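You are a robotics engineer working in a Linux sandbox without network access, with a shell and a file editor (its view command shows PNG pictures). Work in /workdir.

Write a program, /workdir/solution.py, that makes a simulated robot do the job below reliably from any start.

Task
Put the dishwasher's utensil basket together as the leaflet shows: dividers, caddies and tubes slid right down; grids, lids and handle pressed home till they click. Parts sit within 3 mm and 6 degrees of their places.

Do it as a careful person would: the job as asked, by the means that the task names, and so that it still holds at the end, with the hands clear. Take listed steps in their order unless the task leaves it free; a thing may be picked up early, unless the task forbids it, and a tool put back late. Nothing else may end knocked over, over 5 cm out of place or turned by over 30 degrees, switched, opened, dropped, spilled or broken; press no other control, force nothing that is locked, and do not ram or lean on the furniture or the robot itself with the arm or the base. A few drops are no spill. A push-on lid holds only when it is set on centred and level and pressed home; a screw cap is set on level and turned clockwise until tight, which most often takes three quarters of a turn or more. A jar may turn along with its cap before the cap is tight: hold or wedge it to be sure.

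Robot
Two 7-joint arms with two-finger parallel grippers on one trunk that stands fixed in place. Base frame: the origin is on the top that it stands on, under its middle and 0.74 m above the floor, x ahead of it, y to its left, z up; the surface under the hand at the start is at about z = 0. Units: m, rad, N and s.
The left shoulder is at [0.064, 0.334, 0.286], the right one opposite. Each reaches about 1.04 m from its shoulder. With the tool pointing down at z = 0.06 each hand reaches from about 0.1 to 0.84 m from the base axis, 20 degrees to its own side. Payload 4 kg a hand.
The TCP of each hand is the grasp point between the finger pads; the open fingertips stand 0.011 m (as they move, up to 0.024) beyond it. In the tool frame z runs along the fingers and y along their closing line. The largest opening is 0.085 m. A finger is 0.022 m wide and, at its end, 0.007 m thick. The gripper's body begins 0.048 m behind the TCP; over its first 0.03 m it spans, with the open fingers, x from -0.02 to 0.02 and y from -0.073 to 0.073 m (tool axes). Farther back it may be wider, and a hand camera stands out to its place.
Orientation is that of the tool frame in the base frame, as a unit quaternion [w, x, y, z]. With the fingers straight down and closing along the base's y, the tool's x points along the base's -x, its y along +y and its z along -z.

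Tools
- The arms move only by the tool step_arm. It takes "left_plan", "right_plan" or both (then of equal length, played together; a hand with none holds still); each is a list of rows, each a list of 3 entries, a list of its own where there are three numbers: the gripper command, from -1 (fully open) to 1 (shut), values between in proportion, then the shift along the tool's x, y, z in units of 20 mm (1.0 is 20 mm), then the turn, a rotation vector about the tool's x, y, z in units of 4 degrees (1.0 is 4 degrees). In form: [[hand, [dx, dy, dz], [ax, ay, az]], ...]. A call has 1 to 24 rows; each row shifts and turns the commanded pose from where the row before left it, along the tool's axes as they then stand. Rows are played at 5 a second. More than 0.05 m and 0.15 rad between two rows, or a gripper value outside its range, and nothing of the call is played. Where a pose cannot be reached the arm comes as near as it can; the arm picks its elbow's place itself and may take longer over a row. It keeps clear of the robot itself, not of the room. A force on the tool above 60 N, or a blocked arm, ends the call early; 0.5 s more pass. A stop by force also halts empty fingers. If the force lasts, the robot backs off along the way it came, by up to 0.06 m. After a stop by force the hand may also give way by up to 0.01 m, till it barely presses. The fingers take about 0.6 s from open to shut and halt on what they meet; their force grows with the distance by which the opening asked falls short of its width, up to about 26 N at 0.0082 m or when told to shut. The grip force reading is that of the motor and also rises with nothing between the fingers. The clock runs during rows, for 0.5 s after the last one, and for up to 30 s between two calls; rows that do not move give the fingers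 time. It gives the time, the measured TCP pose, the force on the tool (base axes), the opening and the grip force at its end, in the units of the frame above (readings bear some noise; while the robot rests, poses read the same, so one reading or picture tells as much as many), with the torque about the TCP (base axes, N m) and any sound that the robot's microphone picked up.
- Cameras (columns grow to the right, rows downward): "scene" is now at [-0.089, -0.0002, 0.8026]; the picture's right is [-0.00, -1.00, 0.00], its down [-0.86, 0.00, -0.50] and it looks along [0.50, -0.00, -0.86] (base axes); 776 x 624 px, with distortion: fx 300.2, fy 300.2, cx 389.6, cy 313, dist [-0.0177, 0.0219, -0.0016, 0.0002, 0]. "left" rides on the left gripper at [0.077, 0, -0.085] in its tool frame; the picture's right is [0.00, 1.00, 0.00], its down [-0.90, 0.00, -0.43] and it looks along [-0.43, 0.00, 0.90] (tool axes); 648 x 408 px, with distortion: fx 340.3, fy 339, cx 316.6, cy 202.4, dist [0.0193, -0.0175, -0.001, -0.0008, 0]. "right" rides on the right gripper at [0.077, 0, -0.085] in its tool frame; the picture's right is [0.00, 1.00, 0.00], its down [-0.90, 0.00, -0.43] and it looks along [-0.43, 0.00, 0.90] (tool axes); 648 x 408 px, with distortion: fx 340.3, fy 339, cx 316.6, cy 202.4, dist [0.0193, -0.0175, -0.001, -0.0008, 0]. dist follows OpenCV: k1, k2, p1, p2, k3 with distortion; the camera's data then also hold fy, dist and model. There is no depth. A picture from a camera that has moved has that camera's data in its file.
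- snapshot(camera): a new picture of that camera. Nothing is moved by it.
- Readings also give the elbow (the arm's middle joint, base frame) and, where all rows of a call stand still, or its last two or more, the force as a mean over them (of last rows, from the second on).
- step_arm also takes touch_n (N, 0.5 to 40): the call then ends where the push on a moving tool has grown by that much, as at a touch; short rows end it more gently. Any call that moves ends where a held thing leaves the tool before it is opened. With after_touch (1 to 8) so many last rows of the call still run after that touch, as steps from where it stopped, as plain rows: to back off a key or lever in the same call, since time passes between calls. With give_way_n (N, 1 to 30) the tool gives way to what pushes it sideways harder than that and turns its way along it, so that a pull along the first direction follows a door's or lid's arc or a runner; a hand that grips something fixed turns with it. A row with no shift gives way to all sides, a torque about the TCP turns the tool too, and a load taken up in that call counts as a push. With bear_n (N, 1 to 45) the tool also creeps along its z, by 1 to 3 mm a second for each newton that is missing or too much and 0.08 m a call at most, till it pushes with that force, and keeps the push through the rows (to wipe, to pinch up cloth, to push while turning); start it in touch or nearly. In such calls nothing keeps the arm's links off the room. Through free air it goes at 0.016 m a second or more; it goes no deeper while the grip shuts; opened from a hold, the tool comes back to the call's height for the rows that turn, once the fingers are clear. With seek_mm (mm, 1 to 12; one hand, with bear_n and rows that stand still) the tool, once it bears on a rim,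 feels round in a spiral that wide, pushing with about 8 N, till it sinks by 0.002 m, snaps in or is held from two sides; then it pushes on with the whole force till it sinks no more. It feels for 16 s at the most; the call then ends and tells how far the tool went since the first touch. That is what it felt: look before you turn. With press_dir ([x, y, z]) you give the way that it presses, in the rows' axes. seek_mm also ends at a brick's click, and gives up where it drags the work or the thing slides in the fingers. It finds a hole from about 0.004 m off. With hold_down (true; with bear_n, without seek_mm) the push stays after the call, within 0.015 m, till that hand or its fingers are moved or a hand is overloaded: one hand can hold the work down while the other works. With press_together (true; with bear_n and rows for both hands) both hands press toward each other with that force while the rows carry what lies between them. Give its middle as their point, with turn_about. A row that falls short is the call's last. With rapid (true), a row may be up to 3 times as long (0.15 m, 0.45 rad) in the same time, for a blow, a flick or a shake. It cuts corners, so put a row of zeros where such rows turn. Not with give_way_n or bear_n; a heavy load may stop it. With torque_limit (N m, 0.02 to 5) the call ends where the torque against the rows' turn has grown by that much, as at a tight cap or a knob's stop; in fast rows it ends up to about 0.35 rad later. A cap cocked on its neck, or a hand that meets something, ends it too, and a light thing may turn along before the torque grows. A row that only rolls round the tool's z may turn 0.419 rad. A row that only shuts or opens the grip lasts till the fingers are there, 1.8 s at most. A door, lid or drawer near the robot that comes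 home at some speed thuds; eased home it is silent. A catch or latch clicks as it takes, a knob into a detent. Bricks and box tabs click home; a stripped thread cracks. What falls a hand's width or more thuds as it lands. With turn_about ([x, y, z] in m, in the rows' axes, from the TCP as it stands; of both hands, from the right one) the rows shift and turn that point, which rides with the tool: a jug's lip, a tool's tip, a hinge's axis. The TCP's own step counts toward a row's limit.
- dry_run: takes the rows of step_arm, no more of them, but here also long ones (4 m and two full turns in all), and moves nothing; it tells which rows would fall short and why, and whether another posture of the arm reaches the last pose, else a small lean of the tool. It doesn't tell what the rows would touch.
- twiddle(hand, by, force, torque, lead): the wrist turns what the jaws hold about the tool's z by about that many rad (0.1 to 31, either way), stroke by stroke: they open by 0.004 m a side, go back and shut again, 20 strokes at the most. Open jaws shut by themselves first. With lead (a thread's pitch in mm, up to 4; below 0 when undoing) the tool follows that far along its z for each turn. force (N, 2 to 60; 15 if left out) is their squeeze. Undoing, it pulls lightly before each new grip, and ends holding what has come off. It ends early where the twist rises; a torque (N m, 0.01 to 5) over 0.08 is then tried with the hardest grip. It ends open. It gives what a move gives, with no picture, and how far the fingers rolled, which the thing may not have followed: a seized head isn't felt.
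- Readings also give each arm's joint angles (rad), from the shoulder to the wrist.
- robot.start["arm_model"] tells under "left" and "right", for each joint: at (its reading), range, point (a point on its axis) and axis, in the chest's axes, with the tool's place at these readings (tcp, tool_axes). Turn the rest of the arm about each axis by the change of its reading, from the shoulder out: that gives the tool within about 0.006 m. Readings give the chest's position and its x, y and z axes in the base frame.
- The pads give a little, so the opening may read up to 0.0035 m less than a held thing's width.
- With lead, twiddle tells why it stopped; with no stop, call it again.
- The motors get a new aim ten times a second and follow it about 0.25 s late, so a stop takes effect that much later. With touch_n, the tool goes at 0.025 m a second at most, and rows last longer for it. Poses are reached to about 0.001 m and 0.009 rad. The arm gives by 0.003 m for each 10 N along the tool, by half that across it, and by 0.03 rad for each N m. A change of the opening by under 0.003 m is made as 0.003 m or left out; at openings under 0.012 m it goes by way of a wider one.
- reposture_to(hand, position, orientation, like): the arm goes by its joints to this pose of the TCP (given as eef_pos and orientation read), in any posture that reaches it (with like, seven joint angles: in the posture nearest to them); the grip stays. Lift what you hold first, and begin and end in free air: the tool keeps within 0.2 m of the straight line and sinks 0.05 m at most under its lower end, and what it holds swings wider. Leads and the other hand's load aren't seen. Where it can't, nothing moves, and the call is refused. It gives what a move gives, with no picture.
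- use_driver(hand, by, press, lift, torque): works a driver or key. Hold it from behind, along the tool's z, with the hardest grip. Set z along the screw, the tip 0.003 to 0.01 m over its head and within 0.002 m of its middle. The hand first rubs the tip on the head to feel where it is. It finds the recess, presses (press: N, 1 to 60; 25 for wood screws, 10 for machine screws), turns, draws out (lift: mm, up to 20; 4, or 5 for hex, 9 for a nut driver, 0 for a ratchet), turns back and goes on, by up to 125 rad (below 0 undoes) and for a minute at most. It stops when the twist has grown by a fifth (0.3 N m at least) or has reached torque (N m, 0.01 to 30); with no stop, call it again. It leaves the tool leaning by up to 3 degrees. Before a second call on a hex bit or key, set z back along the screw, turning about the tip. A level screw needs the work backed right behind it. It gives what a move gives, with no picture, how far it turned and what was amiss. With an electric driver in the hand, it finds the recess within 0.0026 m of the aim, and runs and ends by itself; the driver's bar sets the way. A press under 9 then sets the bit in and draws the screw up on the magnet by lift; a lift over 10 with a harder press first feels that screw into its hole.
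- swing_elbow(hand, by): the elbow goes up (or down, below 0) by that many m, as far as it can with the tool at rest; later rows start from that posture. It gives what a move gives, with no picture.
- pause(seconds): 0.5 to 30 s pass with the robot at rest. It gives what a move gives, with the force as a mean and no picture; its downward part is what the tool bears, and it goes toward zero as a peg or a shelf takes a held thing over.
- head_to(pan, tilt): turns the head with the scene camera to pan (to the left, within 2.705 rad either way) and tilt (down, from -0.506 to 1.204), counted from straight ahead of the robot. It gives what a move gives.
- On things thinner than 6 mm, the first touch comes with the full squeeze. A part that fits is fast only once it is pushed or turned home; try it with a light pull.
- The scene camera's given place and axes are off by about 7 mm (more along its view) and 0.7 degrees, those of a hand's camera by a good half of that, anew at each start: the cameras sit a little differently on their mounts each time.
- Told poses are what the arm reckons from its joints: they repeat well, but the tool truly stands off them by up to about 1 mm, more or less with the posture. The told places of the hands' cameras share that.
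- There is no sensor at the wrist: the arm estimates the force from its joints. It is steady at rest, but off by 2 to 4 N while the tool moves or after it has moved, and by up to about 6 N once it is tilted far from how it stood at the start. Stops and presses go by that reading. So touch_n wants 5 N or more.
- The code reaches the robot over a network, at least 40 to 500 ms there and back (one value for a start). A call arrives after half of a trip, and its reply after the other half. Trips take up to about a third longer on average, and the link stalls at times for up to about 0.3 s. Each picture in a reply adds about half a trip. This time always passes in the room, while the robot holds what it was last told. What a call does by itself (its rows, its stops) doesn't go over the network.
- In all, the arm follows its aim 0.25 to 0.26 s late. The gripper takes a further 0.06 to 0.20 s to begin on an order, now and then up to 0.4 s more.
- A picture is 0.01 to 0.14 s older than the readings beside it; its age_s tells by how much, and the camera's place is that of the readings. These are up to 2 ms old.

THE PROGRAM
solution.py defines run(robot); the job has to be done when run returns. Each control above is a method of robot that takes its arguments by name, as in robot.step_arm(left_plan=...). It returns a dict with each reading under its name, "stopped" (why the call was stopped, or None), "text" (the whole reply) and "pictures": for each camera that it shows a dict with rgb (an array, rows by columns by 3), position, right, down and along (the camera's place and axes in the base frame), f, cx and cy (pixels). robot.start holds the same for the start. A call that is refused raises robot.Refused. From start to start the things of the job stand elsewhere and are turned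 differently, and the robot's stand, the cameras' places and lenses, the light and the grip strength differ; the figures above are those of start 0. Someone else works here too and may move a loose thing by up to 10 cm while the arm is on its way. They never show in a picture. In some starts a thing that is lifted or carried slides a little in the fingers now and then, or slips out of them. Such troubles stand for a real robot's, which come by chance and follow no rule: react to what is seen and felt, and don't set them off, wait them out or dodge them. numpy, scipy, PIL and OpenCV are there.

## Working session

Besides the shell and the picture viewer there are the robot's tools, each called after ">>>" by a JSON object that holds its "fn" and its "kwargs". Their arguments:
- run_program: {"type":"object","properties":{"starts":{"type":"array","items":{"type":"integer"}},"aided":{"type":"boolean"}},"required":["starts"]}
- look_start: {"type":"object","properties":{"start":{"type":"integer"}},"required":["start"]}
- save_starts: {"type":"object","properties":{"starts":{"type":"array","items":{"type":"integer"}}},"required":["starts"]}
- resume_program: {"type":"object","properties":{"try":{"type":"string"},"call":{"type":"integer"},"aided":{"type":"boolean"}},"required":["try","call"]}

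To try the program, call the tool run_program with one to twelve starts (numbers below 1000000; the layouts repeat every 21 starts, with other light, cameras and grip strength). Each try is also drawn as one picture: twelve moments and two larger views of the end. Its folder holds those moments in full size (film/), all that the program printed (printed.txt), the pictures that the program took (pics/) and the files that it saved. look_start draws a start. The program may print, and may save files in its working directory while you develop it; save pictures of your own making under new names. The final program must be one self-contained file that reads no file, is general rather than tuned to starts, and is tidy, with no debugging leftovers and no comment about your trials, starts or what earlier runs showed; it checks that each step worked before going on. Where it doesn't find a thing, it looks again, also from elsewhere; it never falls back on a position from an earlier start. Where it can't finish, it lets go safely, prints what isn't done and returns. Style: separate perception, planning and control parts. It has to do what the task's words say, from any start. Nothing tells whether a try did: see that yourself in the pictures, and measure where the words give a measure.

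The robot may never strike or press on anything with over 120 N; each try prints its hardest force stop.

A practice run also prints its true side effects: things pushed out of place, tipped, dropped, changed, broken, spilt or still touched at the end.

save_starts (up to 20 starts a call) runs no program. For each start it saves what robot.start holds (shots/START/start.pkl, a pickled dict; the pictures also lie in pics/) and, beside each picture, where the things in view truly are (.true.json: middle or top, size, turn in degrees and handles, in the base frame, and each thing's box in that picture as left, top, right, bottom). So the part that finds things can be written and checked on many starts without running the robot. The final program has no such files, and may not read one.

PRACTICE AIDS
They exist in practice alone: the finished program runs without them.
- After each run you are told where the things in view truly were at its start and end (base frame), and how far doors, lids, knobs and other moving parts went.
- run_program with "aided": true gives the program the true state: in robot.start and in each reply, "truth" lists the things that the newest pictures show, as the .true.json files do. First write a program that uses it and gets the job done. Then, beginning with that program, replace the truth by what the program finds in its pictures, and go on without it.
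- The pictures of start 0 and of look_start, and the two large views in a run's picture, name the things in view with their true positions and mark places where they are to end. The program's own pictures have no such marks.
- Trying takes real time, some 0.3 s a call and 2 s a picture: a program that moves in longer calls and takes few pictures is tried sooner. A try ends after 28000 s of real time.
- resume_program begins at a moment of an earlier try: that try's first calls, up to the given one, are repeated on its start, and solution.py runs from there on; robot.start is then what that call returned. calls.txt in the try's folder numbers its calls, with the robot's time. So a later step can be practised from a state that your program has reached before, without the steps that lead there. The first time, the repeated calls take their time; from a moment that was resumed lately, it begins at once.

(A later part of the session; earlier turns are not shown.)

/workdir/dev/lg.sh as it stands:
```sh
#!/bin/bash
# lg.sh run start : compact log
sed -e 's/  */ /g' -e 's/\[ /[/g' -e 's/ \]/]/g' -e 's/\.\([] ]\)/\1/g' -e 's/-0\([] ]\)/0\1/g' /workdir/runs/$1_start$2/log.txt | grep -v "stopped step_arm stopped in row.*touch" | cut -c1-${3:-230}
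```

```bash
cd /workdir/dev; cat z0.py z1.py z1.sh; grep -E "TROUBLE|GIVEN|tip out|drag|Traceback|==|->|INJECT|slide b|tumbled|missed|room|blocked" ../runs/040_start115/log.txt | awk '$1>1500' | sed 's/  */ /g' | cut -c1-130 | uniq | head -90
```

```text
"""builds the list of look-around cases with a missing part"""
import os
from v2 import *
import re,glob
NAMES = {'divider': 'basket divider', 'handle': 'basket handle', 'caddy lid': 'caddy lid', 'tube': 'chopstick tube', 'fork grid': 'fork grid', 'spoon grid': 'spoon grid', 'caddy': 'side caddy'}
def truth_of(sh,ks,W,shape,spot):
    T={tuple(np.round(t['centre'],2)):t for k in ks for t in sh[k]['truth'] or [] if t['name']==NAMES[shape.name]}.values()
    seated=[Body(p,W[0].pose@q) for p,q in W[0].shape.pieces]
    return [t for t in T if all(np.linalg.norm(b.middle-t['centre'])>6*MM for b in W+seated if b.shape is shape) and np.abs(t['centre'][:2]-spot).max()<0.2]
def load_case(c):
    run,st,ks,name,spot=c[:5]; sh=loadrun(run,st); shape=BYNAME[name]
    w=full_world(sh[ks[-1]]) if run!=16 else None; W=w.things if w else world_of(sh[ks[0]])
    if w:
        nxt=sh[min(ks[-1]+1,len(sh)-1)]; 
        if gap_between(nxt['world'][0][1],w.basket.pose)[0]<0.12: w.put(w.basket,nxt['world'][0][1])
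        allT=[t for k in ks for t in sh[k]['truth'] if t['name']==NAMES[name]]
        W=[b for b in W if b.shape is not shape or b in w.assembly or np.abs(b.middle[:2]-spot).max()>0.25 or any(np.linalg.norm(b.middle-t['centre'])<4*MM for t in allT) and is_upright(b)]
    return shape,[view_of(sh[k]) for k in ks],W,np.array(spot),truth_of(sh,ks,W,shape,np.array(spot))
if __name__=='__main__':
  cases=[]
  for d in sorted(glob.glob('/workdir/runs/0*')):
    run,st=map(int,re.findall(r'(\d+)_start(\d+)',d)[0])
    if run<16 or run in (18,19,25) or not os.path.exists(d+'/shots.pkl'): continue
    sh=loadrun(run,st); seen=set(); last=None
    for l in open(d+'/log.txt'):
        m=re.search(r'DROP (.*?) (\d+) (\d) (\[.*?\])',l)
        if m: cases.append((run,st,list(range(int(m[2]),int(m[2])+int(m[3]))),m[1],eval(m[4]))); continue
        m=re.search(r' p(\d+) +tumbled ([a-z ]+?) \d',l)
        if m and run!=16 and (m[1],m[2]) not in seen:
            seen.add((m[1],m[2])); k=int(m[1]); ks=list(range(k-3,k+1))
            vs=[view_of(sh[j]) for j in ks]
            A=sum(np.eye(3)-np.outer(a,a) for v in vs for a in [v.pose[:3,2]]); b=sum((np.eye(3)-np.outer(a,a))@v.pose[:3,3] for v in vs for a in [v.pose[:3,2]])
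            if len({sh[j]['cam'] for j in ks})>1 or np.ptp([v.tool[2,3] for v in vs])<0.002 and abs(vs[0].tool[2,3]-0.32)<0.003: continue
            c=(run,st,ks,m[2],np.linalg.solve(A,b)[:2].tolist())
            T=load_case(c)[4]; key=[np.round(t['centre'],2).tolist() for t in T]
            if T and (key!=last or run==22): cases.append(c)
            last=key
  pickle.dump(cases,open('cases.pkl','wb')); print(len(cases),[sum(c[3]==n for c in cases) for n in NAMES])
"""z1.py part-name-or-all half : offline find_tumbled on cases.pkl"""
from z0 import *
import d_finding
def err(body,truth):
    if not truth: return 999
    return min(np.linalg.norm(body.middle-t['centre']) for t in truth)/MM
cases=pickle.load(open('cases.pkl','rb')); sel=sys.argv[1]; half=int(sys.argv[2])
todo=[i for i,c in enumerate(cases) if sel in ('all',c[3]) or str(i) in sel.split(',')]
for i in todo[half::2] if half<2 else todo:
    c=cases[i]; shape,views,W,spot,truth=load_case(c); LOG.clear(); t0=time.process_time()
    n=max(1,len(truth)); found=find_by_holes(views,W,area_around(spot,0.2),n) if shape is DIVIDER else []
    if len(found)<n: found+=find_tumbled(views,shape,W+found,area_around(spot,0.2),n-len(found))
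    inb=['B' if box_distance(apply(inverse(W[0].pose),np.array([t['centre']])),BASKET.bounds[None])[0]<0 else '' for t in truth]
    es=[err(b,truth) for b in found]; verdict='WRONG' if any(e>4 for e in es) else 'ok' if len(es)==len(truth) else 'MISS'
    print(verdict,i,c[0],c[1],c[2][0],shape.name,' '.join(f"{i}z{t['centre'][2]/MM:.0f}t{t['tilt']}" for t,i in zip(truth,inb)),'|',
          ' ; '.join(f"sup{s:.2f} rough{err(Body(shape,p[0]),truth):.0f} "+' '.join(f"{m:.2f}:{err(b,truth):.0f}" for b,m in sorted(r,key=lambda x:-x[1])[:2]) for s,p,r in LOG[:2]),f'{time.process_time()-t0:.0f}s',flush=True)
#!/bin/bash
export OMP_NUM_THREADS=1 OPENBLAS_NUM_THREADS=1
python3 z1.py "$1" 0 > /tmp/z0.txt 2>&1 & python3 z1.py "$1" 1 > /tmp/z1.txt 2>&1; wait
cat /tmp/z0.txt /tmp/z1.txt | sort -k2 -n > /tmp/z.txt; grep -v "^ok" /tmp/z.txt; grep -c "^ok" /tmp/z.txt; awk '{s+=$NF} END {print s/NR " s each"}' /tmp/z.txt
1519.1 c589 p129 tumbled caddy lid 0.16 0.63 0.44 [ 0.346 -0.006 0.01 ] 149 truth[3.5, 0.8, -2.9, 0.2] tilt 149
1519.1 c589 p129 tumbled caddy lid 0.14 0.8 0.38 [ 0.003 -0.022 0.069] 37 truth[-339.5, -14.8, 55.8, 89.3] tilt 149
1620.7 c615 p137 tumbled caddy lid 0.15 0.63 0.52 [ 0.345 -0.006 0.011] 149 truth[3.3, 1.2, -2.2, 0.5] tilt 149
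1620.7 c615 p137 == caddy lid right from [ 0.361 -0.258 0.017] seat lean 1 cost 0.0
1661.0 c624 p138 -> seat [0. 0. 0.062] 0 0.0
1717.6 c656 p146 == caddy lid left from [ 0.345 -0.006 0.011] PINCH50 lean 0 cost 0.1
1748.4 c670 p148 -> HANDOVER [0.361 0.013 0.268] -2 0.5
1792.3 c687 p151 -> seat [0. 0. 0.062] 180 2.3
1907.8 c746 p167 == tube right from [ 0.457 -0.14 0.044] seat lean 12 cost 1.5
1939.8 c758 p168 -> seat [-0.052 -0.065 0. ] -90 0.5
1995.3 c784 p176 == tube left from [ 0.457 -0.22 0.044] seat lean 12 cost 3.2
2026.3 c796 p177 -> seat [ 0.052 -0.065 0. ] -90 0.4
2037.4 c800 p177 INJECT at rim
2037.4 c802 p177 INJECT tube [0.487 0.526 0.181]
2042.5 c803 p177 TROUBLE the tube slipped out of the fingers
2071.3 c816 p181 tumbled tube 0.82 0.88 0.68 [0.445 0.526 0.032] 114 truth[1.0, 0.2, 0.0, 13.0] tilt 67
2071.3 c816 p181 == tube left from [0.445 0.526 0.032] PINCH23 lean 5 cost 0.7
2105.5 c825 p182 -> LAY None None None
2174.9 c850 p187 tumbled tube 0.68 0.64 0.77 [0.273 0.057 0.015] 90 truth[0.5, 0.8, -1.5, -172.1] tilt 90
2174.9 c850 p187 == tube right from [0.273 0.057 0.015] PINCH23 lean 1 cost 0.5
2203.4 c855 p188 TROUBLE the tube isn't as it was
2203.4 c855 p188 == tube right from [0.273 0.056 0.013] PINCH23 lean 15 cost 1.2
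2210.3 c858 p189 TROUBLE the tube isn't as it was
2210.3 c858 p189 slide basket left [-10. 50. 0. 0. 0. 16.]
2286.3 c887 p195 drag left [0.273 0.057 0.015] [-0.1 0. 0. ] 0.0
2366.8 c913 p200 == tube right from [0.174 0.056 0.014] PINCH23 lean 0 cost 0.4
2385.0 c919 p201 TROUBLE the tube isn't as it was
2385.0 c919 p201 == tube left from [0.173 0.055 0.013] PINCH80 lean 3 cost 0.3
2413.6 c927 p202 TROUBLE the tube isn't as it was
2413.6 c927 p202 drag left [0.173 0.056 0.015] [0.11 0. 0. ] 0.0
2433.7 c933 p203 TROUBLE the tube isn't as it was
2468.2 c948 p207 tumbled tube 0.62 0.7 0.72 [0.173 0.056 0.013] 90 truth[-0.2, 0.1, -2.9, -78.1] tilt 90
2468.2 c948 p207 drag left [0.173 0.056 0.013] [0.11 0. 0. ] 0.0
2495.0 c954 p208 TROUBLE the tube isn't as it was
2533.8 c968 p212 drag left [0.173 0.058 0.014] [0.11 0. 0. ] 0.0
2555.4 c974 p213 TROUBLE the tube isn't as it was
2597.4 c988 p217 drag left [0.174 0.057 0.014] [0.11 0. 0. ] 0.0
2629.9 c999 p220 TROUBLE the tube isn't as it was
2668.7 c1013 p224 tumbled tube 0.69 0.73 0.72 [0.174 0.057 0.014] 90 truth[0.6, 0.5, -2.2, -87.6] tilt 90
2668.7 c1013 p224 drag left [0.174 0.057 0.014] [0.11 0. 0. ] 0.0
2764.8 c1041 p230 slide basket left [5. 0. 0. 0. 0. 0.]
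2834.0 c1068 p236 drag left [0.284 0.057 0.015] [-0.1 0. 0. ] 0.0
2922.9 c1097 p242 drag left [0.187 0.055 0.015] [0.1 0. 0. ] 0.0
3005.3 c1123 p247 drag left [0.285 0.055 0.015] [-0.1 0. 0. ] 0.0
3031.0 c1131 p249 TROUBLE the tube isn't as it was
3074.3 c1145 p253 drag right [0.285 0.056 0.015] [-0.1 0. 0. ] 0.0
3089.1 c1150 p254 TROUBLE the tube isn't as it was
3126.2 c1164 p258 drag left [0.285 0.055 0.014] [-0.1 0. 0. ] 1.0
3216.8 c1196 p265 drag left [0.188 0.053 0.015] [0.1 0. 0. ] 0.0
3238.1 c1202 p266 TROUBLE the tube isn't as it was
3276.5 c1216 p270 drag left [0.187 0.054 0.015] [0.1 0. 0. ] 0.0
3303.8 c1224 p272 TROUBLE the tube isn't as it was
3339.7 c1238 p276 drag left [0.187 0.053 0.015] [0.1 0. 0. ] 0.0
3365.9 c1247 p278 TROUBLE the tube isn't as it was
3405.6 c1261 p282 GIVEN UP a tube could not be put in
3405.6 c1261 p282 == handle left from [0.383 0.37 0.08 ] seat lean 1 cost 0.0
3432.7 c1270 p283 -> seat [0. 0. 0.004] 0 0.0
3451.1 c1275 p283 INJECT at way
3451.1 c1277 p283 INJECT handle [0.384 0.33 0.221]
3456.4 c1278 p283 TROUBLE the handle slipped out of the fingers
3488.5 c1291 p287 tumbled handle 0.61 0.94 0.79 [0.525 0.484 0.011] 93 truth[0.7, -0.2, 0.3, 5.9] tilt 93
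3488.5 c1291 p287 == handle left from [0.525 0.484 0.011] PINCH83 lean 3 cost 2.9
3519.0 c1299 p288 missed 0.0852 [-2.8 1.7 7.5 0.9 1. 0.1]
3521.0 c1300 p288 TROUBLE the fingers didn't close on the handle
3551.2 c1313 p292 == handle left from [0.519 0.488 0.011] PINCH83 lean 4 cost 3.4
3587.2 c1323 p293 -> HANDOVER [0.358 0.046 0.207] 100 -1.4
3625.1 c1338 p297 TROUBLE the handle isn't where it was
3666.0 c1352 p301 -> HANDOVER [0.356 0.046 0.207] 67 -1.3
3722.0 c1371 p305 -> seat [0. 0. 0.004] 180 0.6
```

```bash
cd /workdir/dev; ./lg.sh 040 115 170 | awk '$1>2070 && $1<2470' | grep -v "recheck [^t]\|world\|route\|follow\|seated"; python3 sh.py 40 115 "[185,188,189,201]"
```

```text
2071.3 c816 p181 recheck tray 0.54 [-1.3 -0.7 0.7 0.3 -0.1 0]
2071.3 c816 p181 tumbled tube 0.82 0.88 0.68 [0.445 0.526 0.032] 114 truth[1.0, 0.2, 0.0, 13.0] tilt 67
2071.3 c816 p181 == tube left from [0.445 0.526 0.032] PINCH23 lean 5 cost 0.7
2095.6 c821 p182 see tube 0.61 [-0.4 -0.1 -1.2 -0.1 -1.4 0.2] truth[1.1, 0.2, -0.2, 14.1] tilt 67
2103.9 c824 p182 gripped 0.0231 [0.3 -0.1 -0.3 0.2 0 0.1]
2105.5 c825 p182 -> LAY None None None
2174.9 c850 p187 recheck tube 0.55 [6.8 -6 -3.4 4.6 2.6 -0.7]
2174.9 c850 p187 recheck tray 0.21 [0.6 0.3 0.2 0 0.3 -0.4]
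2174.9 c850 p187 tumbled tube 0.68 0.64 0.77 [0.273 0.057 0.015] 90 truth[0.5, 0.8, -1.5, -172.1] tilt 90
2174.9 c850 p187 == tube right from [0.273 0.057 0.015] PINCH23 lean 1 cost 0.5
2203.4 c855 p188 see tube 0.72 [-0.7 -0.4 0.5 -14 2.1 0.6] truth[-0.4, -0.5, -2.7, -166.7] tilt 90
2203.4 c855 p188 TROUBLE the tube isn't as it was
2203.4 c855 p188 == tube right from [0.273 0.056 0.013] PINCH23 lean 15 cost 1.2
2210.3 c858 p189 see tube 0.66 [0.1 0.4 -0.3 16.9 0.3 -2.3] truth[-0.4, 0.1, -2.9, 83.3] tilt 90
2210.3 c858 p189 TROUBLE the tube isn't as it was
2210.3 c858 p189 slide basket left [-10 50 0 0 0 16]
2237.2 c868 p190 gripped 0.006 [-0.1 -0.1 -0.3 0.2 0 0]
2245.7 c873 p191 slid 0.68 [1 0.5 -0.2 0 0 -0.2]
2286.3 c887 p195 recheck tube 0.75 [0.6 -0.1 -0.3 0 -2.5 1.3]
2286.3 c887 p195 recheck tray 0.28 [0.4 0.3 -0.2 0 0.3 -0.2]
2286.3 c887 p195 drag left [0.273 0.057 0.015] [-0.1 0 0] 0.0
2310.1 c893 p196 see tube 0.75 [-0.4 0.1 1.7 -2 0.5 0.3] truth[-0.1, 1.0, -0.2, 141.8] tilt 90
2320.8 c896 p196 bearing [-0.5 2 0.1] [0.2739 0.0584 0.0553]
2329.6 c898 p196 bearing [1.6 2 8.3] [0.1742 0.0574 0.055]
2366.8 c913 p200 recheck tube 0.75 [0.7 -0.4 -2.1 0.5 -1.1 -0.4]
2366.8 c913 p200 recheck tray 0.36 [0.2 0.8 0 0 0.2 -0.2]
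2366.8 c913 p200 == tube right from [0.174 0.056 0.014] PINCH23 lean 0 cost 0.4
2385.0 c919 p201 see tube 0.74 [-0.8 -0.5 0.6 -14.1 2.6 0] truth[-0.3, -1.2, -3.0, 78.4] tilt 90
2385.0 c919 p201 TROUBLE the tube isn't as it was
2385.0 c919 p201 == tube left from [0.173 0.055 0.013] PINCH80 lean 3 cost 0.3
2413.6 c927 p202 see tube 0.59 [0.2 -0.3 -0.3 12.4 -3 0.6] truth[0.1, -0.1, -1.0, 112.8] tilt 90
2413.6 c927 p202 TROUBLE the tube isn't as it was
2413.6 c927 p202 drag left [0.173 0.056 0.015] [0.11 0 0] 0.0
2433.7 c933 p203 see tube 0.8 [0 0.7 0.5 34.2 3.1 -0.4] truth[-0.0, 2.6, -1.0, -88.1] tilt 90
2433.7 c933 p203 TROUBLE the tube isn't as it was
2468.2 c948 p207 recheck tube 0.61 [-0.3 -0.5 -1.3 0.6 -0.4 -0.4]
2468.2 c948 p207 recheck tray 0.35 [0.9 -0.3 -0.4 -0.1 -0.3 0.3]
2468.2 c948 p207 tumbled tube 0.62 0.7 0.72 [0.173 0.056 0.013] 90 truth[-0.2, 0.1, -2.9, -78.1] tilt 90
2468.2 c948 p207 drag left [0.173 0.056 0.013] [0.11 0 0] 0.0
```

View /tmp/o.png

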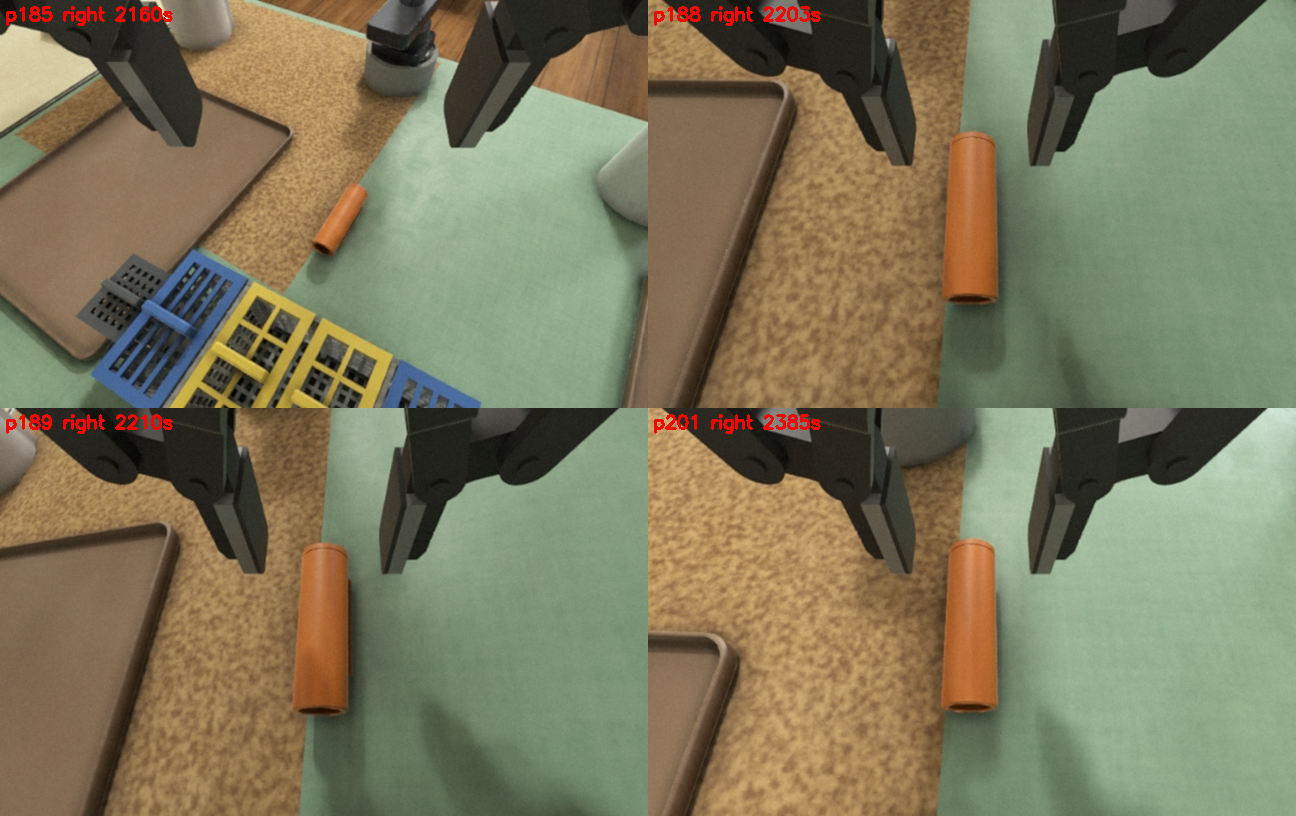

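```bash
cd /workdir/dev
python3 z0.py; timeout 570 ./z1.sh "caddy lid" | cut -c1-150
```

```text
158 [57, 14, 18, 26, 13, 11, 19]
MISS 18 16 2 54 caddy lid z113t0 | sup0.53 rough205 0.42:233 0.42:207 18s
MISS 19 16 2 59 caddy lid z30t45 z113t0 | sup0.82 rough3 0.71:1 0.52:5 4s
WRONG 127 40 113 117 caddy lid z75t0 | sup0.45 rough8 0.69:3 0.58:7 ; sup0.70 rough284 0.46:333 0.45:285 11s
MISS 137 40 115 118 caddy lid z13t149 | sup0.61 rough8 0.41:9 0.40:4 ; sup-0.30 rough230 0.37:196 0.37:199 24s
MISS 154 40 118 127 caddy lid z75t0 z13t149 | sup0.90 rough9 0.77:1 0.73:6 ; sup0.41 rough11 0.55:7 0.54:2 20s
13
8.55556 s each
```

```bash
cd /workdir/dev; (./z1.sh all > /tmp/zall.txt; cp /tmp/z.txt /tmp/z_base.txt) ; cut -c1-150 /tmp/zall.txt
```

```text
Still running in the background as job /tmp/bash_jobs.1000/a57c4466ff51 (pid 25498).
```

```bash
cd /workdir/dev; sed -n 290,350p src/d_finding.py; for s in 114 116 117 118; do echo "-- $s"; grep -E "TROUBLE|GIVEN|tip out|drag|Traceback|room|blocked|LAY" ../runs/040_start$s/log.txt | grep -v slipped | sed 's/  */ /g' | cut -c1-120 | uniq; done
```

```text
    def searched(pose, angles, step, span):
        trial = Body(part.shape, pose)
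        poses = [spun(trial, tool[:3, 1] * angle * DEG) for angle in angles]
        shifts = lattice_of(step, span, 0, span) @ tool[:3, :3].T
        scores = sum(search(views, trial, poses, shifts, step, rest, main_only) for main_only in (True, False))
        best_pose, best_shift = np.unravel_index(scores.argmax(), scores.shape)
        return frame(shifts[best_shift]) @ poses[best_pose]

    def fitted_near(pose):
        return fitted(searched(pose, range(-16, 17, 2), 1.5 * MM, 13.5 * MM))

    results = [fitted(tool @ held, doubt=0), fitted_near(tool @ held)]
    if max(merit for _, merit, _ in results) < LIKELY + 0.1:
        results += [fitted_near(searched(tool @ held, range(first, first + 45, 5), 4 * MM, 48 * MM))
                    for first in range(-90, 90, 45)]
    _, merit, part.pose = max(results, key=lambda result: result[0])
    return merit


def see_in_seat(views, part, home, others):
    """Finds how the part stands in its seat, where it may not be right down; tells the quality."""
    results, rest = [], [other for other in others if other is not part]
    for height in np.arange(0, 10, 3) * MM:
        trial = Body(part.shape, shift(z=height) @ home)
        merit = fit_alone(views, trial, rest, (1 * MM, 1 * MM, 1.5 * MM) + (0.02,) * 3, REGISTERED)
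        results.append((merit + agreement(views, trial, rest, True)[0], merit, trial.pose))
    _, merit, part.pose = max(results, key=lambda result: result[0])
    return merit


def between_pads(body, held, before):
    """A pose in the tool frame with only what flat pads allow: a slide along them and a turn about their line."""
    if body.shape is TUBE:
        return held
    motion = held @ inverse(before)
    return frame(motion[:3, 3] * (1, 0, 1)) @ turn(y=rotation_vector(motion)[1]) @ before


def in_hand_spread(part):
    return 3 * MM, 0.6 * MM, 3 * MM, 0.005, 0.05, 0.05 if part.shape is TUBE else 0.007


# ======================================================================
# Perception: parts that have fallen and lie anyhow
# ======================================================================

ADRIFT = (6 * MM,) * 3 + (0.15,) * 3


def skin_of(shape, count=120):
    """Points spread evenly over the shape's convex hull, from its middle, and their normals."""
    hull = ConvexHull(shape.outline - shape.middle)
    first, second, third = hull.points[hull.simplices].transpose(1, 0, 2)
    areas = np.cumsum(np.linalg.norm(np.cross(second - first, third - first), axis=1))
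    ticks = np.arange(count) + 0.5
    facet = np.searchsorted(areas, ticks * areas[-1] / count)
    out, across = np.sqrt(ticks * 0.7549 % 1)[:, None], (ticks * 0.5698 % 1)[:, None]
    points = first[facet] + out * (second - first)[facet] + out * across * (third - second)[facet]
    return points.astype(np.float32), hull.equations[facet, :3].astype(np.float32)

-- 114
1363.7 c665 p143 room -3.5 tube
1725.7 c808 p176 TROUBLE the handle isn't where it was
1898.0 c872 p193 TROUBLE the right arm finds no way to its goal
1919.3 c884 p196 TROUBLE the right arm finds no way to its goal
1939.0 c895 p199 TROUBLE the right arm finds no way to its goal
1939.0 c895 p199 -> LAY None None None
-- 116
-- 117
1098.2 c520 p115 TROUBLE the caddy isn't where it was
1768.9 c834 p185 TROUBLE the handle isn't where it was
-- 118
1624.2 c772 p161 TROUBLE the tube isn't as it was
1658.5 c785 p162 TROUBLE the fingers didn't close on the tube
1769.6 c825 p172 drag left [ 0.508 -0.086 0.015] [-0.028 0.106 0. ] 0.0
1872.3 c861 p179 TROUBLE the tube isn't as it was
1881.8 c867 p181 TROUBLE the tube isn't as it was
1934.1 c893 p187 drag left [0.479 0.019 0.016] [-0.026 0.097 0. ] 0.0
1946.0 c898 p188 TROUBLE the tube isn't as it was
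1983.5 c912 p192 drag left [0.479 0.02 0.015] [-0.026 0.097 0. ] 0.0
1993.8 c917 p193 TROUBLE the tube isn't as it was
2030.6 c931 p197 drag left [0.48 0.023 0.015] [-0.026 0.097 0. ] 0.0
2115.4 c960 p203 TROUBLE the tube isn't as it was
2169.6 c984 p208 TROUBLE the tube isn't as it was
2192.7 c994 p211 TROUBLE the tube isn't as it was
2216.0 c1004 p214 TROUBLE the tube isn't as it was
2216.0 c1004 p214 -> LAY None None None
2335.9 c1052 p225 drag left [0.449 0.046 0.007] [-0.042 -0.042 0. ] 0.0
2347.7 c1057 p226 TROUBLE the tube isn't as it was
2385.2 c1071 p230 drag left [0.449 0.043 0.012] [-0.021 0.077 0. ] 0.0
2672.5 c1204 p258 -> LAY None None None
```

```bash
cd /workdir/dev; ./lg.sh 040 114 190 | awk '$1>1660 && $1<2030' | grep -v "recheck\|world\|follow\|seated"; echo; ./lg.sh 040 118 150 | awk '$1>1560 && $1<2480' | grep -v "recheck [^t]\|recheck tray\|world\|follow\|seated\|route\|bearing"
```

```text
1680.4 c800 p174 tumbled handle 0.22 0.42 0.57 [0.477 0.309 0.041] 73 truth[-5.9, -40.0, 25.5, 36.4] tilt 89
1680.4 c800 p174 tumbled handle 0.11 0.75 0.35 [-0.035 0.005 0.101] 42 truth[-517.6, -343.8, 85.8, -34.4] tilt 89
1680.4 c800 p174 == handle left from [0.416 0.277 0.079] seat lean 1 cost 0.0
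1721.3 c805 p175 see handle 0.28 [56.1 0.4 0 -0.1 0 8.4] truth[-11.4, -71.9, 64.5, 65.5] tilt 89
1725.7 c808 p176 see handle 0.32 [17.1 -4.1 0.1 0.4 0.8 -1.7] truth[-49.1, -77.0, 64.5, 55.4] tilt 89
1725.7 c808 p176 TROUBLE the handle isn't where it was
1754.6 c821 p180 tumbled handle 0.83 0.75 0.83 [0.484 0.349 0.015] 89 truth[1.4, 0.0, -0.1, -0.4] tilt 89
1754.6 c821 p180 tumbled handle 0.08 -0.1 0.39 [0.505 0.332 0.028] 126 truth[21.7, -17.2, 13.0, -22.6] tilt 89
1831.3 c846 p188 tumbled handle 0.24 0.67 0.82 [0.484 0.349 0.016] 89 truth[0.7, 0.5, 0.9, -4.2] tilt 89
1831.3 c846 p188 == handle left from [0.484 0.349 0.016] PINCH76 lean 1 cost 2.4
1858.2 c851 p189 see handle 0.66 [0.3 -1.1 0.7 -0.7 -0.9 0] truth[1.0, -0.6, 0.6, -38.6] tilt 89
1864.1 c854 p189 gripped 0.076 [-1.7 0.4 1.8 -0.1 0.4 -0.1]
1865.4 c855 p189 -> HANDOVER [0.358 0.046 0.207] 100 -1.4
1867.5 c856 p189 refused it found no way there; nothing moved
1891.3 c865 p191 route right 2
1895.5 c869 p192 see handle 0.61 [-1.4 1.4 -2.4 -0.3 0.9 0.2] truth[1.9, 1.5, -2.7, 0.1] tilt 34
1898.0 c872 p193 see handle 0.73 [-0.1 1.4 -2 -0.1 0.4 0.1] truth[2.3, 3.0, -4.7, 0.0] tilt 34
1898.0 c872 p193 route right None
1898.0 c872 p193 TROUBLE the right arm finds no way to its goal
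1898.0 c872 p193 -> HANDOVER [0.356 0.046 0.207] 67 -1.4
1915.0 c880 p195 route right 2
1919.3 c884 p196 see handle 0.66 [-3.9 1.8 -0.8 0.4 1.7 0.9] truth[0.6, 1.8, -1.8, 0.1] tilt 37
1919.3 c884 p196 route right None
1919.3 c884 p196 TROUBLE the right arm finds no way to its goal
1919.3 c884 p196 -> HANDOVER [0.326 0.059 0.232] 85 -1.3
1939.0 c895 p199 see handle 0.63 [-4.6 0.1 -0.4 0.1 0.8 1.5] truth[-0.6, 0.9, -1.8, 1.9] tilt 61
1939.0 c895 p199 route right None
1939.0 c895 p199 TROUBLE the right arm finds no way to its goal
1939.0 c895 p199 -> LAY None None None
1997.6 c917 p204 == handle left from [0.269 0.061 0.004] PINCH83 lean 0 cost 3.3
2009.4 c921 p205 see handle 0.84 [0.2 -0.2 -1.4 0 0.9 -0.1] truth[2.1, -1.1, 0.5, -0.9] tilt 89
2020.8 c926 p205 gripped 0.0828 [0.4 -3.2 -1.9 0 -0.1 0]
2022.1 c927 p205 -> HANDOVER [0.377 0.022 0.197] 73 -1.3

1564.1 c749 p156 INJECT at way
1564.1 c751 p156 INJECT tube [0.472 -0.077 0.105]
1568.3 c752 p156 TROUBLE the tube slipped out of the fingers
1595.1 c765 p160 tumbled tube 0.64 0.83 0.75 [0.509 -0.083 0.015] 91 truth[0.6, -0.9, -0.7, 84.0] tilt 90
1595.1 c765 p160 == tube left from [0.509 -0.083 0.015] PINCH80 lean 1 cost 0.2
1624.2 c772 p161 see tube 0.68 [-0.1 1 0.3 154.7 -22.9 -2] truth[0.9, 2.1, 6.8, -90.9] tilt 90
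1624.2 c772 p161 TROUBLE the tube isn't as it was
1624.2 c772 p161 == tube right from [0.509 -0.08 0.023] PINCH20 lean 29 cost 2.1
1649.2 c780 p162 see tube 0.61 [0.7 -1.3 -0.8 0.4 -0.3 0.3] truth[1.5, 1.0, 6.2, -90.2] tilt 90
1655.3 c783 p162 stopped step_arm stopped in row 2 (right hand): the held thing left the tool; the commanded pose is now the measured one [-1.3 0.2 0.
1655.3 c783 p162 gripped 0.0072 [1.2 1.8 4.3 -0.2 0 -0.1]
1655.3 c783 p162 missed 0.0072 [1.2 1.8 4.3 -0.2 0 -0.1]
1658.5 c785 p162 TROUBLE the fingers didn't close on the tube
1693.6 c799 p166 recheck tube 0.6 [-0.9 -2.9 -0.2 -4.2 0.8 0.3]
1693.6 c799 p166 tumbled tube 0.66 0.62 0.81 [0.508 -0.086 0.015] 91 truth[0.3, -0.8, -1.3, 11.5] tilt 90
1693.6 c799 p166 slide basket left [-45 0 0 0 0 -16]
1726.7 c807 p167 gripped 0.006 [-0.3 -0.3 0 0.1 -0.1 0.1]
1734.0 c812 p168 slid 0.79 [1 0.1 0.1 0 0 -0.1]
1769.6 c825 p172 recheck tube 0.77 [0.2 -0.2 -0.2 0.1 -0.3 0.3]
1769.6 c825 p172 drag left [0.508 -0.086 0.015] [-0.028 0.106 0] 0.0
1791.8 c832 p173 see tube 0.75 [-0.7 0.7 2.9 -0.4 0.1 0.1] truth[-0.2, -0.1, 1.5, 38.7] tilt 90
1794.4 c835 p174 see tube 0.84 [-0.2 0.1 0.6 -0.1 -0.1 0] truth[-0.4, 0.1, 2.2, 51.4] tilt 90
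1814.1 c841 p174 short left step_arm [-1.7 2.6 -5.3 0.5 0.2 0] [0.58 0.72 -0.09 1.55 0.08 0.87 2.45] 
1815.4 c842 p174 short left step_arm [-0.9 1.9 -5.3 0.5 0.2 0] [0.56 0.64 -0.11 1.48 0.08 1.03 2.45] 
1850.2 c855 p178 recheck tube 0.8 [0.7 -1.8 -2.5 -0.5 -0.3 0]
1850.2 c855 p178 == tube left from [0.48 0.02 0.016] PINCH23 lean 1 cost 0.5
1872.3 c861 p179 see tube 0.74 [-0.5 1 0.1 -11.6 3.2 0.5] truth[0.2, 0.0, -1.1, 83.4] tilt 90
1872.3 c861 p179 TROUBLE the tube isn't as it was
1872.3 c861 p179 == tube left from [0.479 0.02 0.015] PINCH23 lean 13 cost 1.1
1877.3 c864 p180 see tube 0.67 [-0.3 -0.1 -0.2 -11.3 3.2 -0.7] truth[-0.5, -1.6, -2.2, 82.3] tilt 90
1881.8 c867 p181 see tube 0.73 [-0.3 -0.3 -0.1 -0.4 0.7 -0.4] truth[-0.9, -2.2, -2.7, 80.7] tilt 90
1881.8 c867 p181 TROUBLE the tube isn't as it was
1881.8 c867 p181 slide basket left [-70 0 0 0 0 0]
1899.6 c875 p182 gripped 0.006 [-0.1 -0.3 -0.2 -0.3 0 0.1]
1907.3 c880 p183 slid 0.78 [-0.1 0.4 0 0 0 0.3]
1934.1 c893 p187 recheck tube 0.75 [0.1 0.4 0.3 -1.5 -2.7 1.6]
1934.1 c893 p187 drag left [0.479 0.019 0.016] [-0.026 0.097 0] 0.0
1946.0 c898 p188 see tube 0.76 [-0.1 -0.2 1.9 22.8 -3.8 -0.4] truth[-0.2, 0.5, 1.8, 87.3] tilt 90
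1946.0 c898 p188 TROUBLE the tube isn't as it was
1983.5 c912 p192 recheck tube 0.78 [0.5 0 -3.2 1.4 -0.4 -0.1]
1983.5 c912 p192 drag left [0.479 0.02 0.015] [-0.026 0.097 0] 0.0
1993.8 c917 p193 see tube 0.77 [0 0.2 0.4 31.8 -5.4 -0.2] truth[0.7, 2.4, 0.4, -91.9] tilt 90
1993.8 c917 p193 TROUBLE the tube isn't as it was
2030.6 c931 p197 recheck tube 0.67 [0.1 -0.4 -0.1 -0.9 1.9 0.8]
2030.6 c931 p197 drag left [0.48 0.023 0.015] [-0.026 0.097 0] 0.0
2041.7 c936 p198 see tube 0.74 [0.2 0.1 0.8 0 -1 -0.5] truth[0.9, 2.3, 0.6, -90.4] tilt 90
2060.9 c942 p198 short left step_arm [-1.6 2.5 -3.5 0 0 0] [0.48 0.59 -0.02 1.83 0.03 0.7 1.06] 
2063.0 c943 p198 short left step_arm [-1.5 2.3 -4.5 0 0 0] [0.48 0.59 -0.02 1.83 0.03 0.7 1.06] 
2064.3 c944 p198 short left step_arm [-1 2.4 -4.1 -0.1 -0.1 -0.1] [0.48 0.5 -0.03 1.78 0.03 0.85 1.06] 
2097.1 c956 p202 recheck tube 0.75 [0.5 -2.6 0.3 -2.8 1.2 0.3]
2097.1 c956 p202 == tube left from [0.454 0.116 0.016] PINCH80 lean 20 cost 1.2
2115.4 c960 p203 see tube 0.75 [1 0.1 2.2 -39.9 7.6 1] truth[-0.1, -0.3, 0.4, 78.8] tilt 90
2115.4 c960 p203 TROUBLE the tube isn't as it was
2115.4 c960 p203 == tube left from [0.455 0.114 0.016] PINCH23 lean 14 cost 1.1
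2133.2 c966 p204 see tube 0.69 [-1 -0.4 -2.5 -11.4 1.4 -0.2] truth[-1.3, -2.0, -1.7, 84.0] tilt 90
2137.4 c969 p205 see tube 0.72 [0 -0.2 0 -0.1 0.4 -0.1] truth[-1.4, -2.2, -1.9, 83.1] tilt 90
2144.1 c972 p205 gripped 0.0235 [-0.1 0.2 1.8 0.2 0 0.1]
2145.4 c973 p205 -> HANDOVER [0.358 0.027 0.24] 100 -1.4
2169.6 c984 p208 see tube 0.76 [1.2 -0.6 -0.4 -0.4 -15.4 21.1] truth[0.6, -0.1, -1.1, 0.8] tilt 33
2169.6 c984 p208 TROUBLE the tube isn't as it was
2169.6 c984 p208 -> HANDOVER [0.359 0.027 0.24] 67 -1.3
2192.7 c994 p211 see tube 0.8 [0.8 -0.7 0.2 1.2 -15.6 21.4] truth[1.2, -0.4, -0.1, 0.4] tilt 35
2192.7 c994 p211 TROUBLE the tube isn't as it was
2192.7 c994 p211 -> HANDOVER [0.343 0.033 0.254] 85 -1.3
2216.0 c1004 p214 see tube 0.77 [0.5 -1.5 -0.6 9.6 -20.5 12.7] truth[1.0, -0.1, -0.3, 0.1] tilt 61
2216.0 c1004 p214 TROUBLE the tube isn't as it was
2216.0 c1004 p214 -> LAY None None None
2278.6 c1027 p219 recheck tube 0.67 [-1.6 15.9 -6.5 3.6 -0.6 1.3]
2278.6 c1027 p219 slide basket left [-35 0 0 0 0 0]
2303.2 c1034 p220 gripped 0.006 [0 -0.2 -0.5 0 0.2 -0.3]
2309.9 c1039 p221 slid 0.8 [0.6 0.3 -0.2 0 0 0.1]
2335.9 c1052 p225 recheck tube 0.76 [0.3 1.5 -3.9 -11.2 0 0.1]
2335.9 c1052 p225 drag left [0.449 0.046 0.007] [-0.042 -0.042 0] 0.0
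2347.7 c1057 p226 see tube 0.72 [0.1 -0.5 4.9 -78.7 -3.9 -3.4] truth[0.0, 0.2, 2.5, 0.7] tilt 90
2347.7 c1057 p226 TROUBLE the tube isn't as it was
2385.2 c1071 p230 recheck tube 0.79 [-0.2 0.4 -4.8 3.2 3.3 -0.1]
2385.2 c1071 p230 drag left [0.449 0.043 0.012] [-0.021 0.077 0] 0.0
2396.7 c1076 p231 see tube 0.69 [0.1 -0.4 0.3 1.6 -1.2 -0.2] truth[-0.2, 0.5, -0.9, 0.3] tilt 90
2414.1 c1082 p231 short left step_arm [-1.4 1.4 -4.6 0.4 0.2 0] [0.54 0.57 -0.01 1.91 0.06 0.66 1.77] 
2416.2 c1083 p231 short left step_arm [-1.3 1.2 -4.4 0.5 0.2 0] [0.54 0.57 -0.01 1.9 0.06 0.66 1.77] 
2417.5 c1084 p231 short left step_arm [-0.6 1.4 -3.2 0.4 0.2 0] [0.52 0.46 -0.03 1.84 0.06 0.84 1.77] 
2450.6 c1096 p235 recheck tube 0.75 [2 -25.7 -0.2 -1.6 1 -1.7]
2450.6 c1096 p235 == tube left from [0.43 0.095 0.012] PINCH31 lean 7 cost 2.2
2464.3 c1101 p236 see tube 0.7 [0.8 -0.4 0.2 -0.1 -1.4 -0.1] truth[0.7, 0.9, -1.0, 0.6] tilt 90
2470.1 c1104 p236 gripped 0.0312 [0.3 0.2 -0.1 0.1 0.1 0.1]
2471.4 c1105 p236 -> HANDOVER [0.34 0.028 0.249] -146 -1.4
```

```bash
cd /workdir/dev; wc -l src/*; cat /tmp/zall.txt | tail -50; cat cfg.txt
```

```text
   130 src/a_geometry.py
   243 src/b_shapes.py
   337 src/c_vision.py
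   600 src/d_finding.py
    74 src/e_kinematics.py
   206 src/f_world.py
   216 src/g_routes.py
   283 src/h_ways.py
   211 src/i_arm.py
   149 src/j_scout.py
   362 src/k_fitter.py
   214 src/l_job.py
  3025 total
MISS 2 16 1 29 tube Bz16t90 Bz20t90 | sup0.69 rough35 0.67:1 0.57:10 ; sup0.76 rough8 0.69:6 0.69:7 34s
MISS 15 16 2 39 divider Bz49t95 Bz35t51 | sup0.00 rough136 0.39:167 0.38:167 20s
MISS 17 16 2 49 caddy z31t90 Bz87t26 | sup0.90 rough5 0.77:1 0.73:7 ; sup0.78 rough10 0.44:3 0.43:13 50s
MISS 18 16 2 54 caddy lid z113t0 | sup0.53 rough205 0.42:233 0.42:207 20s
MISS 19 16 2 59 caddy lid z30t45 z113t0 | sup0.82 rough3 0.71:1 0.52:5 4s
MISS 47 17 5 155 tube z40t0 | sup0.28 rough7 0.62:3 0.62:3 21s
MISS 50 20 14 37 divider Bz52t0 |  4s
MISS 70 22 17 29 divider Bz51t15 |  3s
MISS 103 26 32 158 handle Bz83t0 | sup0.36 rough99 0.43:100 0.42:103 ; sup0.45 rough94 0.47:89 0.47:98 19s
WRONG 112 27 31 152 tube z12t90 | sup0.76 rough4 0.76:5 0.74:5 ; sup0.43 rough350 0.42:364 0.38:345 32s
WRONG 124 39 111 91 caddy z35t0 | sup0.67 rough5 0.48:4 0.47:3 41s
WRONG 127 40 113 117 caddy lid z75t0 | sup0.45 rough8 0.69:3 0.58:7 ; sup0.70 rough284 0.46:333 0.45:285 10s
MISS 128 40 113 132 tube z16t90 | sup0.63 rough6 0.68:3 0.67:5 5s
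MISS 129 40 113 262 handle z32t90 | sup0.24 rough6 0.75:1 0.55:3 ; sup0.38 rough214 0.37:205 0.25:219 11s
MISS 133 40 114 163 handle z15t89 | sup0.79 rough58 0.82:1 0.54:3 8s
MISS 137 40 115 118 caddy lid z13t149 | sup0.61 rough8 0.41:9 0.40:4 ; sup-0.30 rough230 0.37:196 0.37:199 28s
MISS 148 40 117 93 caddy z30t90 | sup0.43 rough25 0.47:9 0.45:16 43s
MISS 154 40 118 127 caddy lid z75t0 z13t149 | sup0.90 rough9 0.77:1 0.73:6 ; sup0.41 rough11 0.55:7 0.54:2 21s
140
7.07595 s each
dict(seed=31, prob={'default':0.25, 'divider':0, 'caddy':0.6, 'tube':0.5, 'handle':0.5}, when=(2,8), to=('way','way','way','rim'))
```

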